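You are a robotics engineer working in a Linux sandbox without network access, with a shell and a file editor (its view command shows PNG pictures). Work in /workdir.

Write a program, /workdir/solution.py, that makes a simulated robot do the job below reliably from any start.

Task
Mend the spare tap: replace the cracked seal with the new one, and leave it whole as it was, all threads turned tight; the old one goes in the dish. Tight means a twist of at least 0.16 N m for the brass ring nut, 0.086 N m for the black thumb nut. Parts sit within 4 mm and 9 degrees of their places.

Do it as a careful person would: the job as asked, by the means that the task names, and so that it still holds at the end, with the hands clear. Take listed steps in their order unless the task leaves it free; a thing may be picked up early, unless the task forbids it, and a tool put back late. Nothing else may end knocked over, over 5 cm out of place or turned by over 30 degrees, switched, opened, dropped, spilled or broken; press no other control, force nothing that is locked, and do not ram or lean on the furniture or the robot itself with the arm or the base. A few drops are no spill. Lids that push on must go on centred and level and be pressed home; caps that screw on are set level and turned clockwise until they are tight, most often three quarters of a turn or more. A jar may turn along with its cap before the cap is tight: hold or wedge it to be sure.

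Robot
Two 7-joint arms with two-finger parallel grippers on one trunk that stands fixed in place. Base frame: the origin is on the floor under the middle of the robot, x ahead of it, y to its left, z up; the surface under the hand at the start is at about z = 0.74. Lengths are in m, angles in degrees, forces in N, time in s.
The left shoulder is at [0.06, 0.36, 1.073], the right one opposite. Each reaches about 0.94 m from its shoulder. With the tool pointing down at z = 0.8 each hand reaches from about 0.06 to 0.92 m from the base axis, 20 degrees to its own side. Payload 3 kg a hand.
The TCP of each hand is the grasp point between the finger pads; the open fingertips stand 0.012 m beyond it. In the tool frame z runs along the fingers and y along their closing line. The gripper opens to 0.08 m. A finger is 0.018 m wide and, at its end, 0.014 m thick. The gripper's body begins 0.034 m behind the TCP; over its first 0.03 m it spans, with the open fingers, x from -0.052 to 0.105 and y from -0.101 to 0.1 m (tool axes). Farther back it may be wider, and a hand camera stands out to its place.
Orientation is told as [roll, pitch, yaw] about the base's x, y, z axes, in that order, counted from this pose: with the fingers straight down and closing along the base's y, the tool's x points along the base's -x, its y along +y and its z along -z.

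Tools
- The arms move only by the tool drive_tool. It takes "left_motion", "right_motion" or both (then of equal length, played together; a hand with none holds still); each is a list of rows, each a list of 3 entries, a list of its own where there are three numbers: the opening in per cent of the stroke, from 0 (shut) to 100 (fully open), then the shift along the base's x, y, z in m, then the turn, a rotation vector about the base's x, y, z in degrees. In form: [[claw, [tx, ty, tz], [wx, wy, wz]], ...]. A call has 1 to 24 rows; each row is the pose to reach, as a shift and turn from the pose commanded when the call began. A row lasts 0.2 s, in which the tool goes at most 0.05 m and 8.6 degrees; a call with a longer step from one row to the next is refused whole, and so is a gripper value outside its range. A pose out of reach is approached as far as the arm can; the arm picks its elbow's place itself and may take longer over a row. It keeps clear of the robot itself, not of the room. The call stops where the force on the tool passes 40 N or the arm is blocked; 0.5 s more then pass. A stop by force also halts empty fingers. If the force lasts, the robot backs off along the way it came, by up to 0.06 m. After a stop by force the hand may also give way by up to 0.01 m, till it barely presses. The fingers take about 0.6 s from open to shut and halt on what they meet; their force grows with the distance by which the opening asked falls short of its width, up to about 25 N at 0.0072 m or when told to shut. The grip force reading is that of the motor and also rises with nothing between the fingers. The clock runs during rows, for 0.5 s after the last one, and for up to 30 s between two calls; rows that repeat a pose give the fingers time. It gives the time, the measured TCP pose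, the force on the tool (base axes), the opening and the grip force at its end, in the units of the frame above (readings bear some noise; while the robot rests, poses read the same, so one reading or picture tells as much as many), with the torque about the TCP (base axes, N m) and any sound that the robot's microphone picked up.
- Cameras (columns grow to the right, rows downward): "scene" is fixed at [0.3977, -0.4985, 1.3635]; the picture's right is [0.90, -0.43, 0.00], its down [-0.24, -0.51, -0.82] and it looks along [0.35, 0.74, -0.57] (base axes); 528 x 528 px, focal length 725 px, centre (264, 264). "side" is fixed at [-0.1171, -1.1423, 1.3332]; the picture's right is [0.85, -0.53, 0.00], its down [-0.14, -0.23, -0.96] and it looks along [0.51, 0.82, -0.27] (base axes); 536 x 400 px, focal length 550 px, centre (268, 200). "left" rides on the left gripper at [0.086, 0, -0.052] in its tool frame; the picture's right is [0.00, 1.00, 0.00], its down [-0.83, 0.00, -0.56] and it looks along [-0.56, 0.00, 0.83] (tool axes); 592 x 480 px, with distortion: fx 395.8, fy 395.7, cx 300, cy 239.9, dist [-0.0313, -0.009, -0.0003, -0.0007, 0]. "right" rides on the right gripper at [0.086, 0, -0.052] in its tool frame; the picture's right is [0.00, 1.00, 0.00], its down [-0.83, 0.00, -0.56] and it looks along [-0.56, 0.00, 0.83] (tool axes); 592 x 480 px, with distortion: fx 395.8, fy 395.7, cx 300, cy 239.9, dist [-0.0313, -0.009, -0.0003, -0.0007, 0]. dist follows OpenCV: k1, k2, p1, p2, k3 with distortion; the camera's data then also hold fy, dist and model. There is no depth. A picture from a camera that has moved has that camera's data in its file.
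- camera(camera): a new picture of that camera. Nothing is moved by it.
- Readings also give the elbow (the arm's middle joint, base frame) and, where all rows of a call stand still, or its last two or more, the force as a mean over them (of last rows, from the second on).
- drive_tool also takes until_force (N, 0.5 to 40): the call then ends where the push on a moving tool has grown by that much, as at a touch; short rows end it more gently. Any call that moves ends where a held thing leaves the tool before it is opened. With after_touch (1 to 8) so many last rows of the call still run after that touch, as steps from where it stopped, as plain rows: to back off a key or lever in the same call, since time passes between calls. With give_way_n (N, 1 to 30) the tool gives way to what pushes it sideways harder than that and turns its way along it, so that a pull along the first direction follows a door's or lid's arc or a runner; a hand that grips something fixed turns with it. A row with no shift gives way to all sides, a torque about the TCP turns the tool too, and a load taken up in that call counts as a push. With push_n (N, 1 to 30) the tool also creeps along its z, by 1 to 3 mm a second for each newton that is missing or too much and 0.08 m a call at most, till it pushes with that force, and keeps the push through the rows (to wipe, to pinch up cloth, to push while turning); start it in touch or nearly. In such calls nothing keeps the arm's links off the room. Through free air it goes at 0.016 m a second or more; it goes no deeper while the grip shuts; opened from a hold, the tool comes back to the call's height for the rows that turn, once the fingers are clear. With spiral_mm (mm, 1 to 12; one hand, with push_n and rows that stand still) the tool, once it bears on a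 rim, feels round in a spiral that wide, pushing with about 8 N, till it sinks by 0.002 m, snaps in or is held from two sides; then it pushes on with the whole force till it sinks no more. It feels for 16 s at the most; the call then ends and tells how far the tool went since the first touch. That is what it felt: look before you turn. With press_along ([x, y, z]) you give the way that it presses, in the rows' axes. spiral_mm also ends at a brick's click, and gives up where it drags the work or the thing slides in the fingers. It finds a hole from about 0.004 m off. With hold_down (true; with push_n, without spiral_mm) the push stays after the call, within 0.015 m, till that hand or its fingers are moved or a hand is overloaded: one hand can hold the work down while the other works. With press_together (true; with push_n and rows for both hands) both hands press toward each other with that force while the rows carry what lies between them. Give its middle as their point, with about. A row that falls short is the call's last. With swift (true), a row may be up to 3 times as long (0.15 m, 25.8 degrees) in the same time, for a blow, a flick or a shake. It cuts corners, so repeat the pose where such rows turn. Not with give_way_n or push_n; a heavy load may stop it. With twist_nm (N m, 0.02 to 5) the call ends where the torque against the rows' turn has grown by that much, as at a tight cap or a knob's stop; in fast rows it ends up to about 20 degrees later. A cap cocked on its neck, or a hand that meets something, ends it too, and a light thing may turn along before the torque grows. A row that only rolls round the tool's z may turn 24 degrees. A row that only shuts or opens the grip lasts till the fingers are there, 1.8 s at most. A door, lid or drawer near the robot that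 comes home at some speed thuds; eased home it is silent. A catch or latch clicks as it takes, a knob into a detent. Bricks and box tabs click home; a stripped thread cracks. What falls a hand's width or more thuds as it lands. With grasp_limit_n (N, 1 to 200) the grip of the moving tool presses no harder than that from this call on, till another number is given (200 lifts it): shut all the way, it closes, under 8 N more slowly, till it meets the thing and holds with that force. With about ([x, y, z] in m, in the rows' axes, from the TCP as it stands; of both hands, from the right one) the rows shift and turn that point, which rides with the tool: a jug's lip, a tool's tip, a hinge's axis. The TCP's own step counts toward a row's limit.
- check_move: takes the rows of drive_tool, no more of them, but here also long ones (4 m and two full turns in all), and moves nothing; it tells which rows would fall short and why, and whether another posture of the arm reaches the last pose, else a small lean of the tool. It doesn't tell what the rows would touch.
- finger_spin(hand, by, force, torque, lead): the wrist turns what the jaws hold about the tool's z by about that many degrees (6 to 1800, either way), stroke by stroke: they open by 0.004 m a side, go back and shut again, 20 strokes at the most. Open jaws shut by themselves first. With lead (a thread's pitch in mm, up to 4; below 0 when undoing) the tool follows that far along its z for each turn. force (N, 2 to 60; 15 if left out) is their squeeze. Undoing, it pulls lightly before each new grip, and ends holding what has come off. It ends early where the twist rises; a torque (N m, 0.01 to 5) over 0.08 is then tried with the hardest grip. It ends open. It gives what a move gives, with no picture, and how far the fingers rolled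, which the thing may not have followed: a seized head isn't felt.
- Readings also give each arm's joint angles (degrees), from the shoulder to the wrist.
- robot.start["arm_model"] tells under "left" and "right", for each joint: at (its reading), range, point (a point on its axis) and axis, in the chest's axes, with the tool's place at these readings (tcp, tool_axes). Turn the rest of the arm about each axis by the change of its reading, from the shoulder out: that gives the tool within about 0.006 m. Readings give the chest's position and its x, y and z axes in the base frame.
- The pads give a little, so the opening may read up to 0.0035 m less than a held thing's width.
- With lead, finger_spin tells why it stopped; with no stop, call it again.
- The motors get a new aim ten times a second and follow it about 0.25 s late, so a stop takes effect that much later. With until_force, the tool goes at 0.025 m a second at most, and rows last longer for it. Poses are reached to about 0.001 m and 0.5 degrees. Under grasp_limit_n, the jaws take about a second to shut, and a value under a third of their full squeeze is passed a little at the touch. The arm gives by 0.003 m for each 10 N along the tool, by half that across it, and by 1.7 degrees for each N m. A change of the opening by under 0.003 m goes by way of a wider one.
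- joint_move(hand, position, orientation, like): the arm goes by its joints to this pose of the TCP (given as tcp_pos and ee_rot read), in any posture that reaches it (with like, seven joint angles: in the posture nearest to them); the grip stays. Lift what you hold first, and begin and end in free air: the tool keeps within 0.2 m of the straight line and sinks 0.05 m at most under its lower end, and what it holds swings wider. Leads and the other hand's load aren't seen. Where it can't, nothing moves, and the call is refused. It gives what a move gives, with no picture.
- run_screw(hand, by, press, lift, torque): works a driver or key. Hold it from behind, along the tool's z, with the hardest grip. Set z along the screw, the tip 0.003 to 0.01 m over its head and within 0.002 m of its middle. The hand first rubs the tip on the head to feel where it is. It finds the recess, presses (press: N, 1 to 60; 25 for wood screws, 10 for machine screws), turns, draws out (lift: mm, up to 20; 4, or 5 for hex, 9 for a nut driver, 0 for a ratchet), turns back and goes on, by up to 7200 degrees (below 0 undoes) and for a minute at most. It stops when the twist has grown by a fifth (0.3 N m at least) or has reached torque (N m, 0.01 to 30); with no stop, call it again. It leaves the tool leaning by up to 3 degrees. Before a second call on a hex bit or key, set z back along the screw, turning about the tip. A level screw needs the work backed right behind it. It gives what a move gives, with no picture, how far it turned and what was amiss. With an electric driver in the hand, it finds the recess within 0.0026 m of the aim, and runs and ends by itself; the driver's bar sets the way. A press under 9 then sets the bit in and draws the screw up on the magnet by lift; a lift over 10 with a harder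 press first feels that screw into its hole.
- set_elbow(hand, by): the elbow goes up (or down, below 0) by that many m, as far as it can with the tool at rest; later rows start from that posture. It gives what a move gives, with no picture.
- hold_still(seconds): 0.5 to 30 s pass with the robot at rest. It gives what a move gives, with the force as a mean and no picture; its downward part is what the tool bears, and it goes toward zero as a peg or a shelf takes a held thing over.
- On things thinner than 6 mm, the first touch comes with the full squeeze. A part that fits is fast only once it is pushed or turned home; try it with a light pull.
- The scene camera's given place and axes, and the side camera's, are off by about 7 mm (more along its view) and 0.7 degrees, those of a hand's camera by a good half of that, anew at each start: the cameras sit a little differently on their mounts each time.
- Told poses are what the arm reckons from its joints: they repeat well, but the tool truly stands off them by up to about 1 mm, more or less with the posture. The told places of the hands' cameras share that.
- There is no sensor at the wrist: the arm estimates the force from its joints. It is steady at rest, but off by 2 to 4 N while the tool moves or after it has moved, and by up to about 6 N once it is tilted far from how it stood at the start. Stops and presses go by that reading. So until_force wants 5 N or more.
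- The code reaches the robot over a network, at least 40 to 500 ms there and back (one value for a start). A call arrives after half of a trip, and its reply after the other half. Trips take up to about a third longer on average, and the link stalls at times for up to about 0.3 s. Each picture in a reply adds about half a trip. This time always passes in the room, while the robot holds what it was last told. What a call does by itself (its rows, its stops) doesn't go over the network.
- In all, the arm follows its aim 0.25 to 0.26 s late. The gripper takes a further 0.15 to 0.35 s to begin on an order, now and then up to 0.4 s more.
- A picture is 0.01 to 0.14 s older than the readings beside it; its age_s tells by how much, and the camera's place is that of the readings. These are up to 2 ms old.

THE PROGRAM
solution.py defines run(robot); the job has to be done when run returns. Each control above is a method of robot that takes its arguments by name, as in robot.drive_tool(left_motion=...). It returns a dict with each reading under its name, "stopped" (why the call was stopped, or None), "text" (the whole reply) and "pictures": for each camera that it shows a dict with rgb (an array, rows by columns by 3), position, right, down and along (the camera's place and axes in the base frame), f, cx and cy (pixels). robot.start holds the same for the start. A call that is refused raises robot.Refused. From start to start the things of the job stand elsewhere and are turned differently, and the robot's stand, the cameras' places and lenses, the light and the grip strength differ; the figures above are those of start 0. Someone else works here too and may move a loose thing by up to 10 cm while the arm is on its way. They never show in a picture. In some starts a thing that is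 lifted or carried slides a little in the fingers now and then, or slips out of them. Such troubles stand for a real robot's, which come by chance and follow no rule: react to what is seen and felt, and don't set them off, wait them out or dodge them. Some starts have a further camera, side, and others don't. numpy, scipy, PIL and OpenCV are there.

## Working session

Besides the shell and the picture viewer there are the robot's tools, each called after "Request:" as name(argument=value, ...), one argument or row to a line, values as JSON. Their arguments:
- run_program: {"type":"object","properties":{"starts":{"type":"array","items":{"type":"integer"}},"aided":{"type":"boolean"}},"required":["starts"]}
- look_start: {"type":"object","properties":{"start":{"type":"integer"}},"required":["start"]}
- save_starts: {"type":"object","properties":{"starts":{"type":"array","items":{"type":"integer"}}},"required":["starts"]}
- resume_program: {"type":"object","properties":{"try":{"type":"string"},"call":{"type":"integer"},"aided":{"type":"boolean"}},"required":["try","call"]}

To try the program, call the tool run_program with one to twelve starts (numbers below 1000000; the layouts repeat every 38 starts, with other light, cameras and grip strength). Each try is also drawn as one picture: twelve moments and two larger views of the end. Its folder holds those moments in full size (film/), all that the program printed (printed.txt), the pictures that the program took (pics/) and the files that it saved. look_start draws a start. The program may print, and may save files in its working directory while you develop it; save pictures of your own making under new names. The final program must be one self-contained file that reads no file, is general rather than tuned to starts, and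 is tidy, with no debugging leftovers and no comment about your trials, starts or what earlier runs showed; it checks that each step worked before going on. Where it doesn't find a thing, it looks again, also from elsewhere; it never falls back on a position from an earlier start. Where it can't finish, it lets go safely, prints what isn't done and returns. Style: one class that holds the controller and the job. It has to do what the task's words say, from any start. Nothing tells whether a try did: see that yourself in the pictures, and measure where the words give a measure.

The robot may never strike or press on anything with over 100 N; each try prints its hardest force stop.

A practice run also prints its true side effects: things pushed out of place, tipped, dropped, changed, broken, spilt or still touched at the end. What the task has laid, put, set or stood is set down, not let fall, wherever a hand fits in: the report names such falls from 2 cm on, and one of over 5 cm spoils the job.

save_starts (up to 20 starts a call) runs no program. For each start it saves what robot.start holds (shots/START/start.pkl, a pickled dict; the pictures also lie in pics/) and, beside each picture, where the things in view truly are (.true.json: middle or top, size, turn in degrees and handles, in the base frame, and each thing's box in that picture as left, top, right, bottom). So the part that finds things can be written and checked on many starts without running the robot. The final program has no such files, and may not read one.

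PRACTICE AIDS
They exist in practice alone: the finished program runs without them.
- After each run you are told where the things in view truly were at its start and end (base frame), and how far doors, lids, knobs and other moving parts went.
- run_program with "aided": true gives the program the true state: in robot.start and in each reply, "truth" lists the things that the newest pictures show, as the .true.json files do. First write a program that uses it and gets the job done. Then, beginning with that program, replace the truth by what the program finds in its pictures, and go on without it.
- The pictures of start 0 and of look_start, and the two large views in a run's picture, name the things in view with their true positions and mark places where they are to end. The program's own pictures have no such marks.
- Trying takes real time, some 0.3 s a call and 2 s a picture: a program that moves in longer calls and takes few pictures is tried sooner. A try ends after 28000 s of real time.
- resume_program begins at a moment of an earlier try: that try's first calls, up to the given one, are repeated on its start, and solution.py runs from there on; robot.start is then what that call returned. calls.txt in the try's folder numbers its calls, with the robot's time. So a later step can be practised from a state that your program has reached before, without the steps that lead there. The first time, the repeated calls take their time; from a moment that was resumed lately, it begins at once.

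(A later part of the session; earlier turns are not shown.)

```bash
cd /workdir && sed -n 1,430p src/c_job.py
```

```text
# ---------------------------------------------------------------- the controller and the job

TABLE_HEIGHT = 0.74
SHOULDER = np.array([0.06, 0.36, 1.073])
WRIST_HEIGHT = 0.207
WRIST_OFFSET = 0.088
REACH = 0.711
LEEWAY = 0.42
STROKE = 0.08
TOUCH = 7.0
PLAIN_TWIST = 0.5
HOVER = 0.075
CLEAR = 0.155
TRAVEL = 0.2
ATTEMPTS = 6
# Hand places (from the tap's foot) and yaws from which the camera sees the bench.
LOOKOUTS = [((-0.17, -0.10, 0.26), 0), ((-0.19, 0.09, 0.29), 0), ((-0.17, 0.28, 0.26), 0),
            ((-0.05, 0.26, 0.25), 0), ((-0.09, 0.22, 0.25), -90), ((-0.09, -0.07, 0.25), -90),
            ((-0.09, 0.0, 0.25), -180)]


def bearing(place):
    """The direction from the left shoulder to a place."""
    return np.degrees(np.arctan2(place[1] - SHOULDER[1], place[0] - SHOULDER[0]))


class TapMender:
    def __init__(self, robot):
        self.robot = robot
        self.reading = robot.start
        self.aim = self.hand()
        self.claw = 100.0
        self.mount = pose()
        self.grey = None
        self.tap = None
        self.home = {}
        self.first_seen = {}
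        self.mounted = {}
        self.lying = {}
        self.lost = {}
        self.astray = []
        self.held = None
        self.grasp = None
        self.hold = None
        self.clutter = np.zeros((0, 3))
        self.ground = None
        self.bench = None
        self.reserved = {}

    # ------------------------------------------------------------ moving

    def hand(self):
        measured = pose(self.reading["left_tcp_pos"])
        measured[:3, :3] = Rotation.from_euler("xyz", self.reading["left_ee_rot"], degrees=True).as_matrix()
        return measured

    def width(self):
        return self.reading["left_grip_width"]

    def drive(self, poses, **options):
        """Run through the poses; gives the reason if the arm stopped on the way."""
        for first in range(0, len(poses), 24):
            batch = poses[first:first + 24]
            rows = [[self.claw, (p[:3, 3] - self.aim[:3, 3]).tolist(), rotation_between(self.aim, p).tolist()]
                    for p in batch]
            self.reading = self.robot.drive_tool(left_motion=rows, **options)
            self.aim = batch[-1]
            if self.reading["stopped"]:
                measured = self.hand()
                nearest = min(batch, key=lambda p: sum(gap(p, measured)))
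                self.aim = raised(nearest, measured[2, 3] - nearest[2, 3])
                if gap(self.aim, measured)[0] > 3 or "measured one" in self.reading["stopped"]:
                    self.aim = measured
                break
        self.check_hold()
        return self.reading["stopped"]

    def check_hold(self):
        if self.held and self.width() < 0.4 * self.hold.width:
            name, self.lost[self.held] = self.held, self.held_pose()
            self.held = None
            raise RuntimeError(f"the {name} slipped out of the fingers")

    def move(self, *targets):
        """Go through free air, and let the measured pose correct the reckoning of the aim."""
        stops = [self.aim, *targets]
        stopped = self.drive([p for a, b in zip(stops, stops[1:]) for p in course(a, b)] + [targets[-1]])
        measured = self.hand()
        distance, angle = gap(self.aim, measured)
        if stopped or distance > 8 or angle > 5:
            self.aim = measured
            raise RuntimeError(f"the hand did not get there: {stopped or 'out of reach'}")
        share = 1.0 if distance > 1.2 or angle > 0.8 else 0.3
        error = np.r_[measured[:3, 3] - self.aim[:3, 3], np.radians(rotation_between(self.aim, measured))]
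        self.aim = nudged(self.aim, share * error)

    def feel(self, target, stride=4 * MM):
        """Go slowly, and stop at a touch; tells whether there was one."""
        return bool(self.drive(course(self.aim, target, stride), until_force=TOUCH))

    def travel(self, target):
        """Go up, over and down, as low as the things on the bench allow."""
        obstacles = self.obstacles()
        body = hand_points(self.width())
        if self.held:
            body = np.vstack([body, placed(np.linalg.inv(self.grasp), THINGS[self.held].model[:, :3])])
        lowest = max(self.aim[2, 3], target[2, 3])
        highest = max(lowest, self.tap[2, 3] + TRAVEL)
        for level in (lowest, highest):
            stops = [raised(p, level - p[2, 3]) for p in (self.aim, target)]
            if (tilt_of(self.aim) > 35) != (tilt_of(target) > 35):
                stops = [raised(p, highest - p[2, 3]) for p in (self.aim, target)]
                stops.insert(1, pose([*(self.tap[:2, 3] + [-0.12, 0.05]), highest], 40))
                break
            if all(room(obstacles, placed(p, body)) > 14 * MM for p in course(*stops, 0.01)):
                break
        self.move(*stops, target)

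    def set_opening(self, opening):
        self.claw = float(np.clip(100 * opening / STROKE, 0, 100))
        self.drive([self.aim])

    def shut(self):
        self.claw = 0.0
        self.drive([self.aim], grasp_limit_n=200)

    def close_on(self, name, hold, where):
        """Shut the fingers on a part that is at this pose."""
        self.shut()
        if not 0.9 * hold.width - 2 * MM < self.width() < 1.13 * hold.width + 2 * MM:
            width = self.width()
            self.set_opening(max(hold.open, width + 8 * MM))
            raise RuntimeError(f"the fingers shut at {width / MM:.0f} mm, not on the {name}")
        self.held, self.hold = name, hold
        self.grasp = np.linalg.inv(where) @ self.hand()
        self.lying.pop(name, None)
        self.mounted.pop(name, None)

    def let_go(self):
        """Open the fingers; gives the pose at which the part is left."""
        where, self.held = self.held_pose(), None
        self.set_opening(self.hold.open)
        return where

    def held_pose(self):
        return self.hand() @ np.linalg.inv(self.grasp)

    def move_right_hand_aside(self):
        way = np.array([0.45, -0.42, 1.12]) - self.reading["right_tcp_pos"]
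        count = int(np.linalg.norm(way) / 0.04) + 1
        rows = [[100, (way * (k + 1) / count).tolist(), [0, 0, 0]] for k in range(count)]
        self.reading = self.robot.drive_tool(right_motion=rows)

    # ------------------------------------------------------------ seeing

    def look(self):
        reply = self.robot.camera(camera="left")
        self.reading = {**self.reading, **reply}
        self.check_hold()
        view = make_view(reply["pictures"]["left"])
        view.camera = view.told @ self.mount
        if not self.held:
            for finger in fingers(self.width()):
                outline = cv2.convexHull(project(view, placed(self.hand(), finger)).astype(np.int32))
                cv2.fillConvexPoly(view.clear, outline, 0)
            view.clear = cv2.erode(view.clear, np.ones((9, 9)))
        return view

    def has_hue(self, view, name, where):
        """Whether a coloured thing shows its own colour here; any other must not show the new seal's."""
        if name not in HUES:
            return not self.has_hue(view, "new seal", where)
        hue, points = HUES[name]
        tints = sample(view.colour, project(view, placed(where, points * MM)))[:, 1:] - self.grey
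        return np.mean((tints @ hue > 0.08) & (unit(tints) @ hue > 0.8)) > 0.35

    @staticmethod
    def match(view, name, guess, spread):
        """A thing's best fit near a guess, and its score; a hexagon is tried at several turns."""
        spec = THINGS[name]
        spread = (*spread[:5], spread[5] * bool(spec.turn))
        yaws = (0, 15, -15, 30) if spec.turn == 60 else (0,)
        return best([fit([view], spec.model, guess @ pose(yaw=yaw), spread) for yaw in yaws])

    def refine(self, view, name, guess, spread):
        """Like match, but with the thing farther off or tilted if that fits clearly better."""
        near = self.match(view, name, guess, spread)
        far, _ = self.match(view, name, guess, (3, 3, 3, 7, 7, 5))
        far = self.match(view, name, far, (1, 1, 1, 2, 2, 2))
        return far if far[1] > near[1] + 0.04 else near

    @staticmethod
    def pointing(views, name, where):
        """The pose of the spout or handle, turned about its hub to where its arm shows best."""
        return best([fit(views, THINGS[name].arm, where @ pose(yaw=yaw), (0, 0, 0, 0, 0, 4))
                     for yaw in range(0, 360, 12)])[0]

    def resembles(self, view, name, where):
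        """Whether a fit also has the thing's colour and its arm."""
        arm = THINGS[name].arm
        return self.has_hue(view, name, where) and (
            arm is None or fit([view], arm, where, (0.5, 0.5, 0.5, 0, 0, 0.5), search=False)[1] > 0.22)

    def floor(self, name, where):
        """Height of what lies under a thing: the plate, the dish or the table."""
        supports = [(self.tap, (50, 65), PLATE_TOP)]
        if name != "dish" and "dish" in self.lying:
            supports.append((self.lying["dish"], (45, 38), DISH_FLOOR))
        return self.tap[2, 3] + sum(height for support, half, height in supports
                                    if (np.abs(placed(np.linalg.inv(support), where[:3, 3])[:2]) / MM < half).all())

    def spot(self, view, name, centre, radius):
        """Poses and scores of what looks like this thing lying near centre, best first."""
        spec = THINGS[name]
        yaws = [0] if name == "spout" else np.arange(0, max(spec.turn, 1), 4)
        guesses = scan(view, spec.model, np.r_[centre[:2], self.tap[2, 3]], radius, yaws, 6)
        if np.linalg.norm(centre[:2] - self.tap[:2, 3]) < radius + 0.05:
            guesses += scan(view, spec.model, self.tap[:3, 3] + PLATE_TOP * UP, 0.08, yaws, 2)
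        if name == "spout":
            guesses = [self.pointing([view], name, guess) for guess in guesses[:3]]
        found = [fit([view], spec.model, guess, (1.5, 1.5, 0.7, 0, 0, 2 * bool(spec.turn))) for guess in guesses]
        found = [(where, score) for where, score in found
                 if score > 0.22 and self.resembles(view, name, where) and not self.taken(name, where)]
        return sorted(found, key=lambda result: -result[1])

    def verify(self, view, name, guess):
        """The pose of a thing that lies at the guess, flat or propped up on something; else None."""
        level = pose([*guess[:2, 3], self.floor(name, guess)], yaw_of(guess))
        where, score = self.match(view, name, level, (3, 3, 0.7, 0, 0, 4))
        propped, propped_score = self.refine(view, name, guess, (2, 2, 2, 3, 3, 3))
        sunk = placed(propped, THINGS[name].model[:, :3])[:, 2].min() < self.tap[2, 3] - 3 * MM
        if tilt_of(propped) > 7 and propped_score > score + 0.08 and not sunk:
            where, score = propped, propped_score
        else:
            where[2, 3] = level[2, 3]
        return where if score > THINGS[name].score and self.resembles(view, name, where) else None

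    def confirm(self, view, name, guess):
        """The pose of a thing that lies at the guess or has been moved a little way, or None."""
        where = self.verify(view, name, guess)
        if where is None:
            others = [self.verify(view, name, other) for other, _ in self.spot(view, name, guess[:3, 3], 0.12)[:3]]
            where = next((other for other in others if other is not None), None)
        return where

    def taken(self, name, where):
        """Whether something else is known to be at this place, which a thing's own colour overrules."""
        others = [other for key, other in {**self.lying, "tap": self.tap}.items() if key not in (name, "dish")]
        return name not in HUES and (self.ground.query(where[:2, 3])[0] > 0.065
                                     or any(np.linalg.norm((other - where)[:2, 3]) < 0.02 for other in others))

    def lookouts(self):
        return [pose(self.tap[:3, 3] + place, yaw) for place, yaw in LOOKOUTS]

    def search(self, name):
        """Look for a thing on the post and all over the bench, beginning near where it last was."""
        for record in (self.lying, self.mounted):
            if name in record:
                self.lost[name] = record.pop(name)
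        last = self.lost.setdefault(name, self.tap)
        over_post = last[2, 3] > self.tap[2, 3] + 0.02 and np.linalg.norm((last - self.tap)[:2, 3]) < 0.06
        if over_post and self.find_on_post(name, last, 0.4):
            return
        doubtful = []
        for lookout in sorted(self.lookouts(), key=lambda p: gap(p @ pose((0.11, 0, -0.25)), last)[0]):
            self.travel(lookout)
            view = self.look()
            found = self.spot(view, name, table_spot(view, self.tap[2, 3]), 0.24)
            if found and found[0][1] > THINGS[name].score + 0.06 and self.inspect(name, found.pop(0)[0]):
                return
            doubtful += found[:2]
        if over_post and self.find_on_post(name, last, 0.22):
            return
        doubtful.sort(key=lambda result: -result[1])
        if not any(self.inspect(name, guess) for guess, _ in doubtful[:6]):
            raise RuntimeError(f"the {name} is nowhere to be seen")

    def view_post(self):
        """A picture of the post from the side of an upright hand."""
        self.travel(pose(self.tap[:3, 3] + (CLEAR + 0.025) * UP))
        return self.look()

    def find_on_post(self, name, last, least):
        """Whether a lost part shows on the post, home or at any other height, with at least this score."""
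        view, home = self.view_post(), pose(self.home[name][:3, 3], yaw_of(last))
        seated = self.match(view, name, home, (0.7, 0.7, 2, 2, 2, 5))
        other = best([self.match(view, name, raised(home, rise), (1.5, 1.5, 2, 4, 4, 8))
                      for rise in np.arange(0, self.tap[2, 3] + STUD_TOP + 4 * MM - home[2, 3], 6 * MM)])
        where, score = other if other[1] > seated[1] + 0.08 else seated
        if score > least and self.resembles(view, name, where):
            self.mounted[name] = where
            del self.lost[name]
        return name in self.mounted

    def inspect(self, name, guess):
        """Take a close look at a place; tells whether the thing lies there."""
        middle = placed(guess, THINGS[name].model[:, :3]).mean(0)
        above = pose([*middle[:2], self.tap[2, 3] + CLEAR + 0.015], bearing(middle))
        lookout = next(filter(self.reachable, [above @ pose((-back, 0, 0)) for back in np.arange(0.02, 0.12, 0.02)]), None)
        if lookout is None:
            return False
        self.travel(lookout)
        return self.note(name, self.confirm(self.look(), name, guess))

    def note(self, name, where):
        """Record where a thing was seen to lie, if it was."""
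        if where is not None:
            self.lying[name] = where
            self.lost.pop(name, None)
        return where is not None

    def locate(self, name):
        """Make sure of where a loose thing lies now."""
        if name not in self.lying or not self.inspect(name, self.lying[name]):
            self.search(name)
        return self.lying[name]

    def measure_grasp(self, view):
        """Find out how the part sits in the fingers, as it may have slid."""
        where, score = self.refine(view, self.held, self.held_pose(), (1.2, 1.2, 0.7, 0.6, 0.6, 1.5))
        if score > 0.2:
            self.grasp = np.linalg.inv(where) @ self.hand()
        return score > 0.2

    def see_mounted(self, view, name):
        """The pose of a part that ought to be on the post."""
        where, score = self.match(view, name, self.mounted[name], (0.7, 0.7, 2, 2, 2, 5))
        if score < 0.2:
            self.lost[name] = self.mounted.pop(name)
            raise RuntimeError(f"the {name} does not show on the tap")
        return where

    # ------------------------------------------------------------ survey

    def plate_in(self, view, centre, radius, yaws):
        """The pose of the tap's base plate as one view shows it, or None."""
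        found = [fit([view], PLATE, guess, (2, 2, 5, 0, 0, 2))
                 for rise in (-0.01, 0, 0.01) for guess in scan(view, PLATE, centre + rise * UP, radius, yaws, 3)]
        found = [result for result in found if result[1] > 0.3 and self.has_hue(view, "plate", result[0])]
        return best(found)[0] if found else None

    def find_plate(self):
        for x, y in ((0.58, 0.2), (0.52, 0.0), (0.55, 0.4), (0.4, 0.2), (0.68, 0.2)):
            self.move(pose((x, y, TABLE_HEIGHT + 0.31)))
            view = self.look()
            self.grey = np.median(view.colour[100:240, 150:450, 1:], (0, 1))
            where = self.plate_in(view, table_spot(view, TABLE_HEIGHT), 0.25, np.arange(-90, 90, 3))
            if where is not None:
                self.tap = pose([*where[:2, 3], TABLE_HEIGHT], yaw_of(where))
                return
        raise RuntimeError("the tap is nowhere to be seen")

    def adjust(self, views, change):
        """Correct the camera's seat on the hand and the tap's place."""
        self.mount, self.tap = nudged(self.mount, change[:6]), nudged(self.tap, change[6:])
        for view in views:
            view.camera = view.told @ self.mount

    def reconcile(self, views):
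        """Bring roughly into agreement where each of the views shows the plate."""
        points = PLATE[::20, :3]
        spread = np.r_[np.array([5, 5, 8]) * MM, np.radians([0.5] * 3), 0.02, 0.02, 0.1 * MM, np.radians([0.2, 0.2, 2])]
        seen = [(view, self.plate_in(view, self.tap[:3, 3], 0.05, yaw_of(self.tap) + np.array([-2, 0, 2])))
                for view in views]
        seen = [(view, project(view, placed(where, points))) for view, where in seen if where is not None]

        def misfit(x):
            mount, tap = nudged(self.mount, (x * spread)[:6]), nudged(self.tap, (x * spread)[6:])
            errors = [project(view, placed(tap, points), view.told @ mount) - pixels for view, pixels in seen]
            return np.r_[np.ravel(errors) / 2, x / 2]

        self.adjust(views, least_squares(misfit, np.zeros(12), loss="soft_l1").x * spread)

    def calibrate(self, views, model, doubt):
        """Fit the tap's place and the camera's seat on the hand to the views together."""
        spread = np.r_[np.full(3, 3 * MM * doubt), np.radians([0.5 * doubt] * 3),
                       4 * MM * doubt, 4 * MM * doubt, 0.1 * MM, np.radians([0.2, 0.2, 1])]

        def state(x):
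            return nudged(self.tap, x[6:]), [view.told @ nudged(self.mount, x[:6]) for view in views]

        found, score = align(views, model, state, spread)
        self.adjust(views, found)
        return score

    def survey(self):
        """Find the tap, learn how its parts stand, and map the bench."""
        self.find_plate()
        wide = []
        for lookout in self.lookouts():
            self.move(lookout)
            wide.append(self.look())
        whole = np.vstack([PLATE, THUMB + np.r_[0, 0, THINGS["thumb nut"].seat * MM, np.zeros(10)]])
        self.reconcile(wide)
        self.calibrate(wide, whole, 0.7)
        close = []
        for yaw in (-180, -90, 0, 60):
            self.move(pose(self.tap[:3, 3] + (THUMB_TOP + 0.03) * UP, yaw))
            close.append(self.look())
        self.calibrate(wide + close, whole, 0.5)
        self.touch_tap()
        if self.calibrate(wide[:2] + wide[-2:] + close, whole, 0.4) < 0.35:
            raise RuntimeError("the pictures of the tap do not agree")
        self.tap = pose([*placed(self.tap, [0, 0, 0.11])[:2], self.tap[2, 3]], yaw_of(self.tap))
        for name in STACK + ["old seal", "new seal"]:
            self.home[name] = pose(self.tap[:3, 3] + THINGS[name].seat * MM * UP)
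        for name in ("handle", "spout"):
            self.home[name] = self.pointing(wide[:2] + wide[-2:], name, self.home[name])
        self.mounted = {name: self.home[name] for name in STACK + ["old seal"]}
        for name in ("dish", "new seal"):
            found = [result for view in wide[:3] for result in self.spot(view, name, table_spot(view, self.tap[2, 3]), 0.24)]
            if found and best(found)[1] > THINGS[name].score:
                self.lying[name], _ = best(found)
            else:
                self.search(name)
        self.map_bench(wide)

    def touch_tap(self):
        """Take the tap's height from a touch on the thumb nut."""
        top = pose(placed(self.tap, [0, 0, THUMB_TOP + FINGERTIP]), yaw_of(self.aim))
        self.set_opening(0)
        self.move(raised(top, 8 * MM))
        if not self.feel(raised(top, -10 * MM), 2 * MM):
            raise RuntimeError("the top of the tap is not where it was seen")
        error = self.hand()[2, 3] - top[2, 3]
        self.tap = raised(self.tap, error)
        self.move(raised(top, 0.02))
        self.set_opening(STROKE)
```

```bash
cd /workdir && sed -n 430,960p src/c_job.py
```

```text
        self.set_opening(STROKE)

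    def front_edge(self, views, masks):
        """How far the table reaches from the tap toward the robot: to the first line along which little is bare."""
        depths = np.arange(0.12, 0.32, 0.002)
        lines = placed(self.tap, np.stack(np.meshgrid(np.arange(-0.3, 0.3, 0.01), -depths, [0]), -1)[:, :, 0, [1, 0, 2]])
        bare = sum(sample(mask, project(view, lines)).sum(1) for view, mask in zip(views, masks))
        seen = sum(sample(view.clear, project(view, lines)).sum(1) for view in views)
        return min(depths[bare <= 0.35 * seen], default=depths[-1])

    def map_bench(self, views):
        """Note where the table is bare, and take everything else on it as an obstacle."""
        cell = 0.01
        steps = [np.arange(-0.32, 0.12, cell), np.arange(-0.36, 0.46, cell), np.arange(0, 0.17, 2 * cell)]
        grid = np.stack(np.meshgrid(*steps, indexing="ij"), -1) + self.tap[:3, 3]
        free = np.zeros(grid.shape[:3], bool)
        masks = [bare_table(view, self.grey) for view in views]
        for view, mask in zip(views, masks):
            free |= sample(mask, project(view, grid).reshape(len(grid), -1, 2)).reshape(free.shape) > 0.99
        ground = grid[:, :, 0]
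        known = [placed(where, THINGS[name].model[:, :3]) for name, where in {**self.lying, "plate": self.tap}.items()]
        bare = free[:, :, 0].astype(np.uint8)
        for points in known:
            outline = cv2.convexHull(points[:, :2].astype(np.float32))
            bare |= np.array([[cv2.pointPolygonTest(outline, tuple(p[:2]), True) > -0.012 for p in row] for row in ground])
        bare[placed(np.linalg.inv(self.tap), ground)[..., 0] < -self.front_edge(views, masks)] = 0
        bare = largest_patch(cv2.morphologyEx(bare, cv2.MORPH_CLOSE, np.ones((3, 3))))
        table = cv2.fillConvexPoly(np.zeros_like(bare), cv2.convexHull(cv2.findNonZero(bare)), 1)
        table = cv2.erode(table, np.ones((7, 7)))
        crowded = (bare == 0) & ((table > 0) | (ground[..., 0] > self.tap[0, 3]))
        self.clutter = grid[crowded[:, :, None] & ~free]
        margin = cv2.distanceTransform(np.pad(bare, 1), cv2.DIST_L2, 5)[1:-1, 1:-1] * cell
        self.ground = cKDTree(ground[margin > 0.035, :2])
        self.bench = ground[(margin > 0.045) & (ground[..., 1] < self.tap[1, 3] + 0.33)]

    # ------------------------------------------------------------ planning

    def obstacles(self, *ignored):
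        things = {**self.lying, **self.mounted, "plate": self.tap}
        points = [placed(where, THINGS[name].model[:, :3]) for name, where in things.items() if name not in ignored]
        post = [circle(radius, height) for radius, height in ((28, 30), (19, 98), (13, 108), (6, 122), (3, 134))]
        return relief(np.vstack([*points, placed(self.tap, np.vstack(post) * MM), self.clutter]))

    def reachable(self, hand):
        """Whether the arm gets there, with its wrist still over the surveyed part of the bench."""
        shoulder = placed(np.linalg.inv(hand), SHOULDER)
        wrist, camera = placed(hand, [WRIST_HEIGHT * UP, CAMERA_EDGE]) - self.tap[:3, 3]
        if wrist[1] > LEEWAY or wrist[0] > max(0.03, hand[0, 3] - self.tap[0, 3] + 0.01) or camera[2] < 5 * MM:
            return False
        if np.hypot(np.hypot(*shoulder[:2]) - WRIST_OFFSET, shoulder[2] - WRIST_HEIGHT) > REACH:
            return False
        if tilt_of(hand) > 35:
            return abs(yaw_of(hand) - LEAN_YAW) < 8
        return -195 < yaw_of(hand) - bearing(hand[:3, 3]) < 85

    @staticmethod
    def stances(name, where):
        """The poses that describe a thing at this place equally well."""
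        turn = THINGS[name].turn
        return [where @ pose(yaw=yaw - yaw_of(where) * (not turn)) for yaw in range(0, 360, turn or 15)]

    def choose_grasp(self, name, holds):
        """The best way to take a part off the table, as its stance and a grip; None if the hand fits nowhere."""
        on_plate = self.lying[name][2, 3] > self.tap[2, 3] + PLATE_TOP - 2 * MM
        obstacles = self.obstacles(name, "plate" if on_plate else None)
        options = []
        for rank, hold in enumerate(holds):
            body = hand_points(hold.open)
            for stance in self.stances(name, self.lying[name]):
                hand = stance @ hold.hand
                points = placed(hand, body)
                spare = room(obstacles, points)
                if spare and points[:, 2].min() > self.tap[2, 3] and self.reachable(hand):
                    effort = 0.02 * abs(yaw_of(hand)) + 0.1 * tilt_of(hand) + 0.4 * rank
                    options.append(((stance, hold), spare / MM - effort))
        return best(options)[0] if options else None

    def choose_place(self, name, grasp, hold, next_hold=None):
        """A roomy pose near the tap for a part that is held like this, from which it can be taken again."""
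        obstacles = self.obstacles(name)
        owner = "seal" if name.endswith("seal") else name
        flip = np.array([1, 1, -1])
        booked = [space for key, space in self.reserved.items() if key != owner]
        booked = relief(np.vstack([self.tap[:3, 3], *booked]) * flip)
        outline = THINGS[name].model[::3, :3]
        usual = yaw_of(self.work_stance(name, self.home[name], grasp, 0) @ grasp)
        yaws = sorted(range(0, 360, 20), key=lambda yaw: abs(yaw_of(pose(yaw=yaw) @ grasp) - usual))[:11]
        if tilt_of(grasp) > 35:
            yaws = [LEAN_YAW - yaw_of(grasp)]
        far_end = outline[np.argmax(outline[:, 0])] * [0.95, 0, 0]
        options = []
        for rank, yaw in enumerate(yaws):
            part = placed(pose(yaw=yaw), outline)
            hands = [(pose(yaw=yaw) @ grasp, hold)]
            if next_hold:
                hands.append((pose(yaw=yaw if THINGS[name].turn else next_hold.stance) @ next_hold.hand, next_hold))
            places = self.bench[self.ground.query((self.bench + placed(pose(yaw=yaw), far_end))[:, :2])[0] < 0.008]
            spare = np.minimum(room(obstacles, part + places[:, None]), room(booked, (part + places[:, None]) * flip))
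            for hand, used in hands:
                places, spare = places[spare > CELL], spare[spare > CELL]
                spare = np.minimum(spare, room(obstacles, placed(hand, hand_points(used.open)) + places[:, None]))
            worth = spare - 0.02 * np.linalg.norm(places - self.tap[:3, 3], axis=1) - 0.2 * MM * rank
            options += [(worth[k], places[k], yaw, hands) for k in np.flatnonzero(spare > CELL)]
        for _, place, yaw, hands in sorted(options, key=lambda option: -option[0]):
            if all(self.reachable(pose(place) @ hand) for hand, _ in hands):
                return pose(place, yaw)
        raise RuntimeError(f"there is no free place for the {name}")

    def reserve_places(self):
        """Keep room for the hand at the dish and the new seal, and for the two steps that need the most."""
        space = np.vstack([circle(radius, 5 if radius < 45 else 55, count=90) for radius in range(30, 101, 10)]) * MM
        self.reserved["hand"] = np.vstack([self.lying[name][:3, 3] + space for name in ("dish", "new seal")])
        hold = SEAL_GRIPS[0]
        place = self.choose_place("old seal", hold.hand, hold, RIM_GRIP)[:3, 3]
        hands = [placed(pose(place, used.stance) @ used.hand, hand_points(used.open)) for used in (hold, RIM_GRIP)]
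        self.reserved["seal"] = np.vstack([*hands, place + SEAL[:, :3]])
        hold = THINGS["spout"].grips[0]
        self.reserved["spout"] = placed(self.choose_place("spout", hold.hand, hold), SPOUT[:, :3] * [1, 1, 0])

    # ------------------------------------------------------------ work on the table

    def pick(self, name, holds):
        """Take a part off the table with the best of these grips; False if there is no room for any."""
        hidden = False
        for _ in range(ATTEMPTS):
            choice = self.choose_grasp(name, holds)
            if choice is None:
                return False
            stance, hold = choice
            self.claw = 100 * max(hold.open, 0.05) / STROKE
            self.travel(raised(stance @ hold.hand, HOVER))
            if not self.note(name, self.confirm(self.look(), name, stance)) and not hidden:
                hidden = gap(self.locate(name), stance)[0] < 3
                continue
            where = min(self.stances(name, self.lying[name]), key=lambda p: gap(p, stance)[1])
            if gap(where, stance)[0] > 8 or gap(where, stance)[1] > 6:
                continue
            self.claw = 100 * hold.open / STROKE
            self.move(raised(where @ hold.hand, 0.02))
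            if self.feel(where @ hold.hand) and self.hand()[2, 3] > (where @ hold.hand)[2, 3] + 2 * MM:
                self.move(raised(self.aim, HOVER))
                continue
            self.close_on(name, hold, where)
            self.move(raised(self.aim, 0.03))
            return True
        raise RuntimeError(f"the {name} could not be picked up")

    def set_down(self, where):
        """Lower the held part to this pose and let go; False if something is in the way."""
        name = self.held
        self.travel(raised(where @ self.grasp, HOVER))
        self.measure_grasp(self.look())
        hand = where @ self.grasp
        tips = placed(hand, np.vstack(fingers(self.hold.open)))[:, 2].min() - where[2, 3]
        hand = raised(hand, max(-1.5 * MM, 1.2 * MM - tips))
        self.move(raised(hand, 0.025))
        self.feel(hand)
        if self.hand()[2, 3] < hand[2, 3] + 6 * MM:
            self.let_go()
            self.lying[name] = where
        self.move(raised(self.aim, HOVER))
        return not self.held

    def park(self, next_hold=None):
        """Put the held part down on a free place, and see where it lies."""
        name = self.held
        where = self.choose_place(name, self.grasp, self.hold, next_hold)
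        if not self.set_down(where):
            self.clutter = np.vstack([self.clutter, placed(where, THINGS[name].model[::7, :3])])
            raise RuntimeError(f"something is in the way of the {name}")
        if not self.note(name, self.confirm(self.look(), name, where)):
            self.locate(name)

    def take(self, name):
        """Get a part into the hand in any way, wherever it is."""
        if name in self.lost:
            self.search(name)
        if name in self.mounted:
            self.take_from_post(name)
        elif not self.pick(name, THINGS[name].grips):
            self.lost[name] = self.lying.pop(name)
            raise RuntimeError(f"there is no room to take hold of the {name}")

    def fetch(self, name, hold):
        """Get a part into the hand with this grip, shifting it first if it lies badly for that."""
        for _ in range(ATTEMPTS):
            if self.held == name and self.hold is hold:
                return
            if self.held:
                self.park(hold)
            if name in self.lost:
                self.search(name)
            if name in self.mounted or not self.pick(name, [hold]):
                self.take(name)
        raise RuntimeError(f"the {name} cannot be got into the right grip")

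    # ------------------------------------------------------------ work on the tap

    def work_stance(self, name, where, grasp, yaw):
        """The stance of a part on the tap that brings the hand nearest to this yaw."""
        yaw = LEAN_YAW if tilt_of(grasp) > 35 else yaw
        if THINGS[name].turn == 0:
            return pose(where[:3, 3], yaw - yaw_of(grasp))
        return min(self.stances(name, where), key=lambda p: abs(yaw_of(p @ grasp) - yaw))

    def above_post(self, where):
        return raised(where, self.tap[2, 3] + CLEAR - where[2, 3])

    def post_offset(self, view):
        """How far off the post shows from this posture of the arm."""
        where, score = fit([view], POST, self.tap, (1, 1, 0, 0, 0, 0))
        return np.r_[(where - self.tap)[:3, 3], 0, 0, 0] * (score > 0.35)

    def spin(self, name, by, **options):
        """Turn a nut with the fingers; gives the reason why the turning ended, if any."""
        lead = THINGS[name].pitch * np.sign(by)
        self.reading = self.robot.finger_spin(hand="left", by=by, lead=float(lead), **options)
        self.aim = self.hand()
        self.claw = min(100.0, 100 * self.width() / STROKE)
        reason = self.reading["stopped"] or ""
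        if "nothing" in reason or np.linalg.norm((self.aim - self.tap)[:2, 3]) > 8 * MM:
            self.lost[name] = self.mounted.pop(name)
            raise RuntimeError(f"the fingers lost the {name}")
        self.mounted[name] = self.aim @ np.linalg.inv(THINGS[name].grips[0].hand)
        return reason

    def take_from_post(self, name):
        """Take hold of the topmost part, undo it if it is a nut, and lift it clear."""
        hold, yaw = THINGS[name].grips[0], -60 * (name in NUTS)
        where = self.work_stance(name, self.mounted[name], hold.hand, yaw)
        self.claw = 100 * max(hold.open, 0.05) / STROKE
        self.travel(self.above_post(where) @ hold.hand)
        view = self.look()
        seen = self.see_mounted(view, name)
        self.first_seen.setdefault(name, seen)
        seated = gap(seen, self.home[name])[0] < 3.5
        where = self.work_stance(name, pose((self.home[name] if seated else seen)[:3, 3], yaw_of(seen)), hold.hand, yaw)
        if seated and tilt_of(hold.hand) > 35:
            where = nudged(where, self.post_offset(view))
        self.claw = 100 * hold.open / STROKE
        self.move(self.above_post(where) @ hold.hand, raised(where @ hold.hand, 0.02))
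        self.feel(where @ hold.hand)
        if self.hand()[2, 3] > (where @ hold.hand)[2, 3] + 2.5 * MM:
            raise RuntimeError(f"the fingers do not get down round the {name}")
        if name in NUTS:
            self.undo(name)
            where = self.mounted[name]
        self.close_on(name, hold, where)
        clear = raised(self.aim, self.tap[2, 3] + CLEAR - where[2, 3])
        for _ in range(3):
            if not self.drive(course(self.aim, clear, 5 * MM), until_force=14):
                return
            self.wiggle(self.held_pose(), 5 * MM, 0.7 * MM, 0)
        self.mounted[name] = self.let_go()
        raise RuntimeError(f"the {name} does not come off")

    def undo(self, name):
        """Turn a nut off its thread, at whose very end it may jam until it is pulled."""
        for _ in range(ATTEMPTS):
            reason = self.spin(name, -1200, torque=0.7)
            if "come off" in reason:
                return
            if reason:
                self.shut()
                if not self.resists_pull():
                    return
                self.set_opening(THINGS[name].grips[0].open)
        raise RuntimeError(f"the {name} does not come undone")

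    def resists_pull(self):
        """Whether what the fingers hold stays down under a light pull."""
        level = self.hand()[2, 3]
        self.drive(course(self.aim, raised(self.aim, level + 4 * MM - self.aim[2, 3]), 2 * MM))
        resists = self.hand()[2, 3] - level < 2.6 * MM
        if resists:
            self.drive(course(self.aim, raised(self.aim, level - self.aim[2, 3]), 2 * MM))
        return resists

    def wiggle(self, start, rise, sway, twist):
        """Move the held part up or down while rocking it sideways in ever new directions."""
        count = 47
        poses = [nudged(start, np.r_[sway * (1, 0, -1, 0)[k % 4] * heading(20.5 * k) + rise * (k + 1) / count * UP,
                                     0, 0, np.radians(twist) * np.sin(k * np.pi / 6)]) for k in range(count)]
        self.drive([p @ self.grasp for p in poses + [raised(start, rise)]])

    def lower_onto_post(self, name, sway):
        """Bring the held part down the post; tells whether it got all the way."""
        spec = THINGS[name]
        home = self.home[name]
        if name == "ring nut":
            home = pose(home[:3, 3], 60 - yaw_of(self.grasp))
        home = self.work_stance(name, home, self.grasp, 60 * (name in NUTS))
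        self.travel(self.above_post(home) @ self.grasp)
        view = self.look()
        if not self.measure_grasp(view) or tilt_of(self.grasp @ np.linalg.inv(self.hold.hand)) > 12:
            self.park(self.hold)
            return False
        if tilt_of(self.grasp) > 35:
            home = nudged(home, self.post_offset(view))

        def at(height):
            return raised(home, (height - spec.seat) * MM)

        def height():
            return (self.held_pose()[2, 3] - self.tap[2, 3]) / MM

        top, bottom = spec.mouth
        self.move(at(STUD_TOP / MM + 8) @ self.grasp)
        self.feel(at(top) @ self.grasp)
        if height() > top + 2:
            return False
        self.wiggle(at(top), (bottom - top) * MM, sway, 4 * (name == "handle"))
        if height() > max(bottom, spec.rest) + 2:
            return False
        for _ in range(3):
            if height() > spec.rest + 1:
                self.feel(at(spec.rest - 1) @ self.grasp)
            if height() < spec.rest + 2:
                self.measure_grasp(self.look())
                return height() < spec.rest + 2.2 and tilt_of(self.held_pose()) < 5
            self.wiggle(at(height()), -min(5, height() - spec.rest) * MM, 0.6 * sway, 0)
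        return False

    def put_on_post(self, name):
        spec = THINGS[name]
        for sway in (1.3, 1.8, 1.0, 2.4, 1.5):
            self.fetch(name, spec.grips[0])
            if self.lower_onto_post(name, sway * MM) and (name not in NUTS or self.start_thread(name)):
                self.mounted[name] = self.let_go()
                return
            if self.held:
                self.move(raised(self.aim, max(0, self.tap[2, 3] + CLEAR - self.held_pose()[2, 3])))
        raise RuntimeError(f"the {name} does not go onto the post")

    def start_thread(self, name):
        """Give the held nut half a turn under light pressure; tells whether it then resists a light pull."""
        start = self.aim @ np.linalg.inv(self.grasp)
        start[2, 3] = self.held_pose()[2, 3] - 1.2 * MM
        lead = THINGS[name].pitch * MM / 360
        self.drive([nudged(start, [0, 0, -lead * angle, 0, 0, -np.radians(angle)]) @ self.grasp
                    for angle in np.arange(7.5, 181, 7.5)])
        return self.resists_pull()

    def tighten(self, name):
        """Run a nut down with the fingers, and finish it with firm turns of the wrist."""
        spec = THINGS[name]
        hold = spec.grips[0]
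        for _ in range(6):
            if self.grip_nut(name, 60) > 0.5 * MM:
                reason = ""
                while not reason and self.hand()[2, 3] > (self.home[name] @ hold.hand)[2, 3] - 1.5 * MM:
                    reason = self.spin(name, 720, torque=spec.twist, force=15)
                self.set_opening(hold.open)
                if self.grip_nut(name, 60) > 1.0 * MM:
                    continue
            if self.proves_tight(name):
                return
        raise RuntimeError(f"the {name} does not get tight")

    def grip_nut(self, name, yaw):
        """Look at a nut on its thread and bring the open fingers round it; gives its height over its seat."""
        hold = THINGS[name].grips[0]
        self.mounted[name] = pose([*self.tap[:2, 3], self.mounted[name][2, 3]], yaw_of(self.mounted[name]))
        where = self.work_stance(name, pose(self.mounted[name][:3, 3]), hold.hand, 0)
        self.claw = 100 * hold.open / STROKE
        self.move(raised(self.aim, max(0, where[2, 3] + 0.045 - self.aim[2, 3])))
        self.travel(raised(where @ hold.hand, 0.031))
        seen = self.see_mounted(self.look(), name)
        self.mounted[name] = pose([*self.tap[:2, 3], max(seen[2, 3], self.home[name][2, 3])], yaw_of(seen))
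        where = self.work_stance(name, self.mounted[name], hold.hand, yaw)
        self.move(raised(where @ hold.hand, 0.025))
        self.feel(where @ hold.hand)
        return seen[2, 3] - self.first_seen[name][2, 3]

    def wrench(self, name, angle, swing, **options):
        """Shut the fingers on a nut and turn them clockwise; tells whether the twist stopped them."""
        self.shut()
        stopped = self.drive(course(self.aim, self.aim @ pose(yaw=-angle), swing=swing), **options)
        self.set_opening(THINGS[name].grips[0].open)
        return bool(stopped)

    def proves_tight(self, name):
        """Whether a nut stands firm against more than the twist asked for.

        The wrist's torque reading is too coarse for small twists. So the ring nut is turned until the
        reading rises well beyond its error, and the thumb nut until the firmly shut fingers slip on
        it, which shows when it sinks much less than they have turned.
        """
        if name == "ring nut":
            return any(self.wrench(name, 47, 2, twist_nm=PLAIN_TWIST) for _ in range(4))
        start, before = self.aim, self.mounted[name][2, 3]
        for _ in range(3):
            self.move(start)
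            self.wrench(name, 180, 8)
        return self.grip_nut(name, 0) < 0.6 * MM and before - self.mounted[name][2, 3] < 0.8 * MM

    def check_seat(self, name):
        """Back off and see that a part sits as it did at the start."""
        self.move(raised(self.aim, self.tap[2, 3] + CLEAR + 0.025 - self.aim[2, 3]))
        view = self.view_post() if tilt_of(self.aim) > 35 else self.look()
        seen = self.mounted[name] = self.see_mounted(view, name)
        turned = THINGS[name].turn == 360 and abs(wrapped(yaw_of(seen) - yaw_of(self.home[name]))) > 6
        return gap(seen, self.home[name])[0] < 3 and tilt_of(seen) < (10 if name == "handle" else 5) and not turned

    # ------------------------------------------------------------ the job

    def remove(self, name):
        if name in self.lost:
            self.search(name)
        if name in self.mounted:
            self.take_from_post(name)
        if self.held:
            self.park(RIM_GRIP if name == "old seal" else None)
        else:
            self.astray.append(name)

    def gather(self):
        """Lay aside the parts that fell on their way, now that the bare post leaves the hand most room."""
        while self.astray:
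            name = self.astray[-1]
            if name in self.lost:
                self.search(name)
            if self.held or self.pick(name, THINGS[name].grips):
                self.park(THINGS[name].grips[0])
            self.astray.pop()

    def place_in_dish(self):
        """The pose for the pinched seal in the dish, with the fingers along its length if there is room."""
        dish, obstacles = self.lying["dish"], self.obstacles("dish")
        options = []
        for yaw in range(0, 360, 10):
            across = abs(np.cos(np.radians(yaw)))
            where = pose(dish[:3, 3] + DISH_FLOOR * UP, yaw_of(dish) + yaw) @ pose((0, -(2 + 8 * across ** 2) * MM, 0))
            spare = room(obstacles, placed(where @ self.grasp, hand_points(RIM_GRIP.open)))
            if spare and self.reachable(where @ self.grasp):
                options.append((where, min(spare, 12 * MM) - 8 * MM * across))
        if not options:
            raise RuntimeError("the hand does not get into the dish")
        return best(options)[0]

    def old_seal_in_dish(self):
        """Look at the dish, and tell whether the old seal lies flat in it."""
        dish = self.locate("dish")
        seal = self.confirm(self.look(), "old seal", dish)
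        return self.note("old seal", seal) and tilt_of(seal) < 7 and np.linalg.norm((seal - dish)[:2, 3]) < 0.025

    def discard_old_seal(self):
        name = "old seal"
        self.fetch(name, RIM_GRIP)
        for _ in range(ATTEMPTS):
            dish = self.lying["dish"] if "dish" in self.lying else self.locate("dish")
            where = self.place_in_dish()
            self.travel(raised(where @ self.grasp, HOVER + 0.02))
            seen = self.confirm(self.look(), "dish", dish)
            if not self.note("dish", seen):
                self.locate("dish")
            elif np.linalg.norm(seen[:2, 3] - dish[:2, 3]) < 6 * MM and abs(wrapped(yaw_of(seen) - yaw_of(dish), 180)) < 6:
                break
        else:
            raise RuntimeError("the dish does not stay where it was seen")
        if not (self.set_down(nudged(where, [*(seen - dish)[:2, 3], 0, 0, 0, 0])) and self.old_seal_in_dish()):
            raise RuntimeError("the old seal did not get into the dish")

    def check_dish(self):
        if self.held or not self.old_seal_in_dish():
            self.discard_old_seal()

    def install(self, name):
        if name not in self.mounted:
            self.put_on_post(name)
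        if name in NUTS:
            self.tighten(name)
        if not self.check_seat(name):
            self.take_from_post(name)
            raise RuntimeError(f"the {name} did not sit right")

    def back_off(self):
        """Raise the hand out of whatever it was doing."""
        self.aim = self.hand()
        if not self.held and self.claw < 100 * self.width() / STROKE + 5:
            self.set_opening(self.width() + 0.012)
        table = TABLE_HEIGHT if self.tap is None else self.tap[2, 3]
        self.drive(course(self.aim, raised(self.aim, max(0, table + TRAVEL - self.aim[2, 3])), 0.01), until_force=20)

    def persist(self, action, *names):
        """Do a step, and take it up again from what is seen if it goes wrong; tells whether it got done."""
        for attempt in range(ATTEMPTS):
            try:
                if attempt:
                    self.back_off()
                action(*names)
                return True
            except (RuntimeError, self.robot.Refused) as trouble:
                print(f"  {trouble}")
        return False

    def withdraw(self):
        self.back_off()
        if self.held:
            self.park()
            self.back_off()
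        self.set_opening(STROKE)
        clear = pose((0.5, 0.3, TABLE_HEIGHT + 0.32))
        self.move(clear) if self.tap is None else self.travel(clear)

    def run(self):
        steps = [("find the tap", self.survey), ("plan where to lay the parts", self.reserve_places)]
        steps += [(f"take off the {name}", self.remove, name) for name in STACK]
        steps += [("clear round the tap", self.gather), ("take off the old seal", self.remove, "old seal"),
                  ("put the old seal in the dish", self.discard_old_seal)]
        steps += [(f"fit the {name}", self.install, name) for name in ["new seal"] + STACK[::-1]]
        steps += [("see that the old seal is still in the dish", self.check_dish)]
        self.move_right_hand_aside()
        for index, (label, *step) in enumerate(steps):
            print(label)
            if not self.persist(*step):
                print("Not done: " + "; ".join(later[0] for later in steps[index:]))
                break
        else:
            print("The tap is mended.")
        if not self.persist(self.withdraw):
            print("Not done: move the hand clear")


def run(robot):
    TapMender(robot).run()
```

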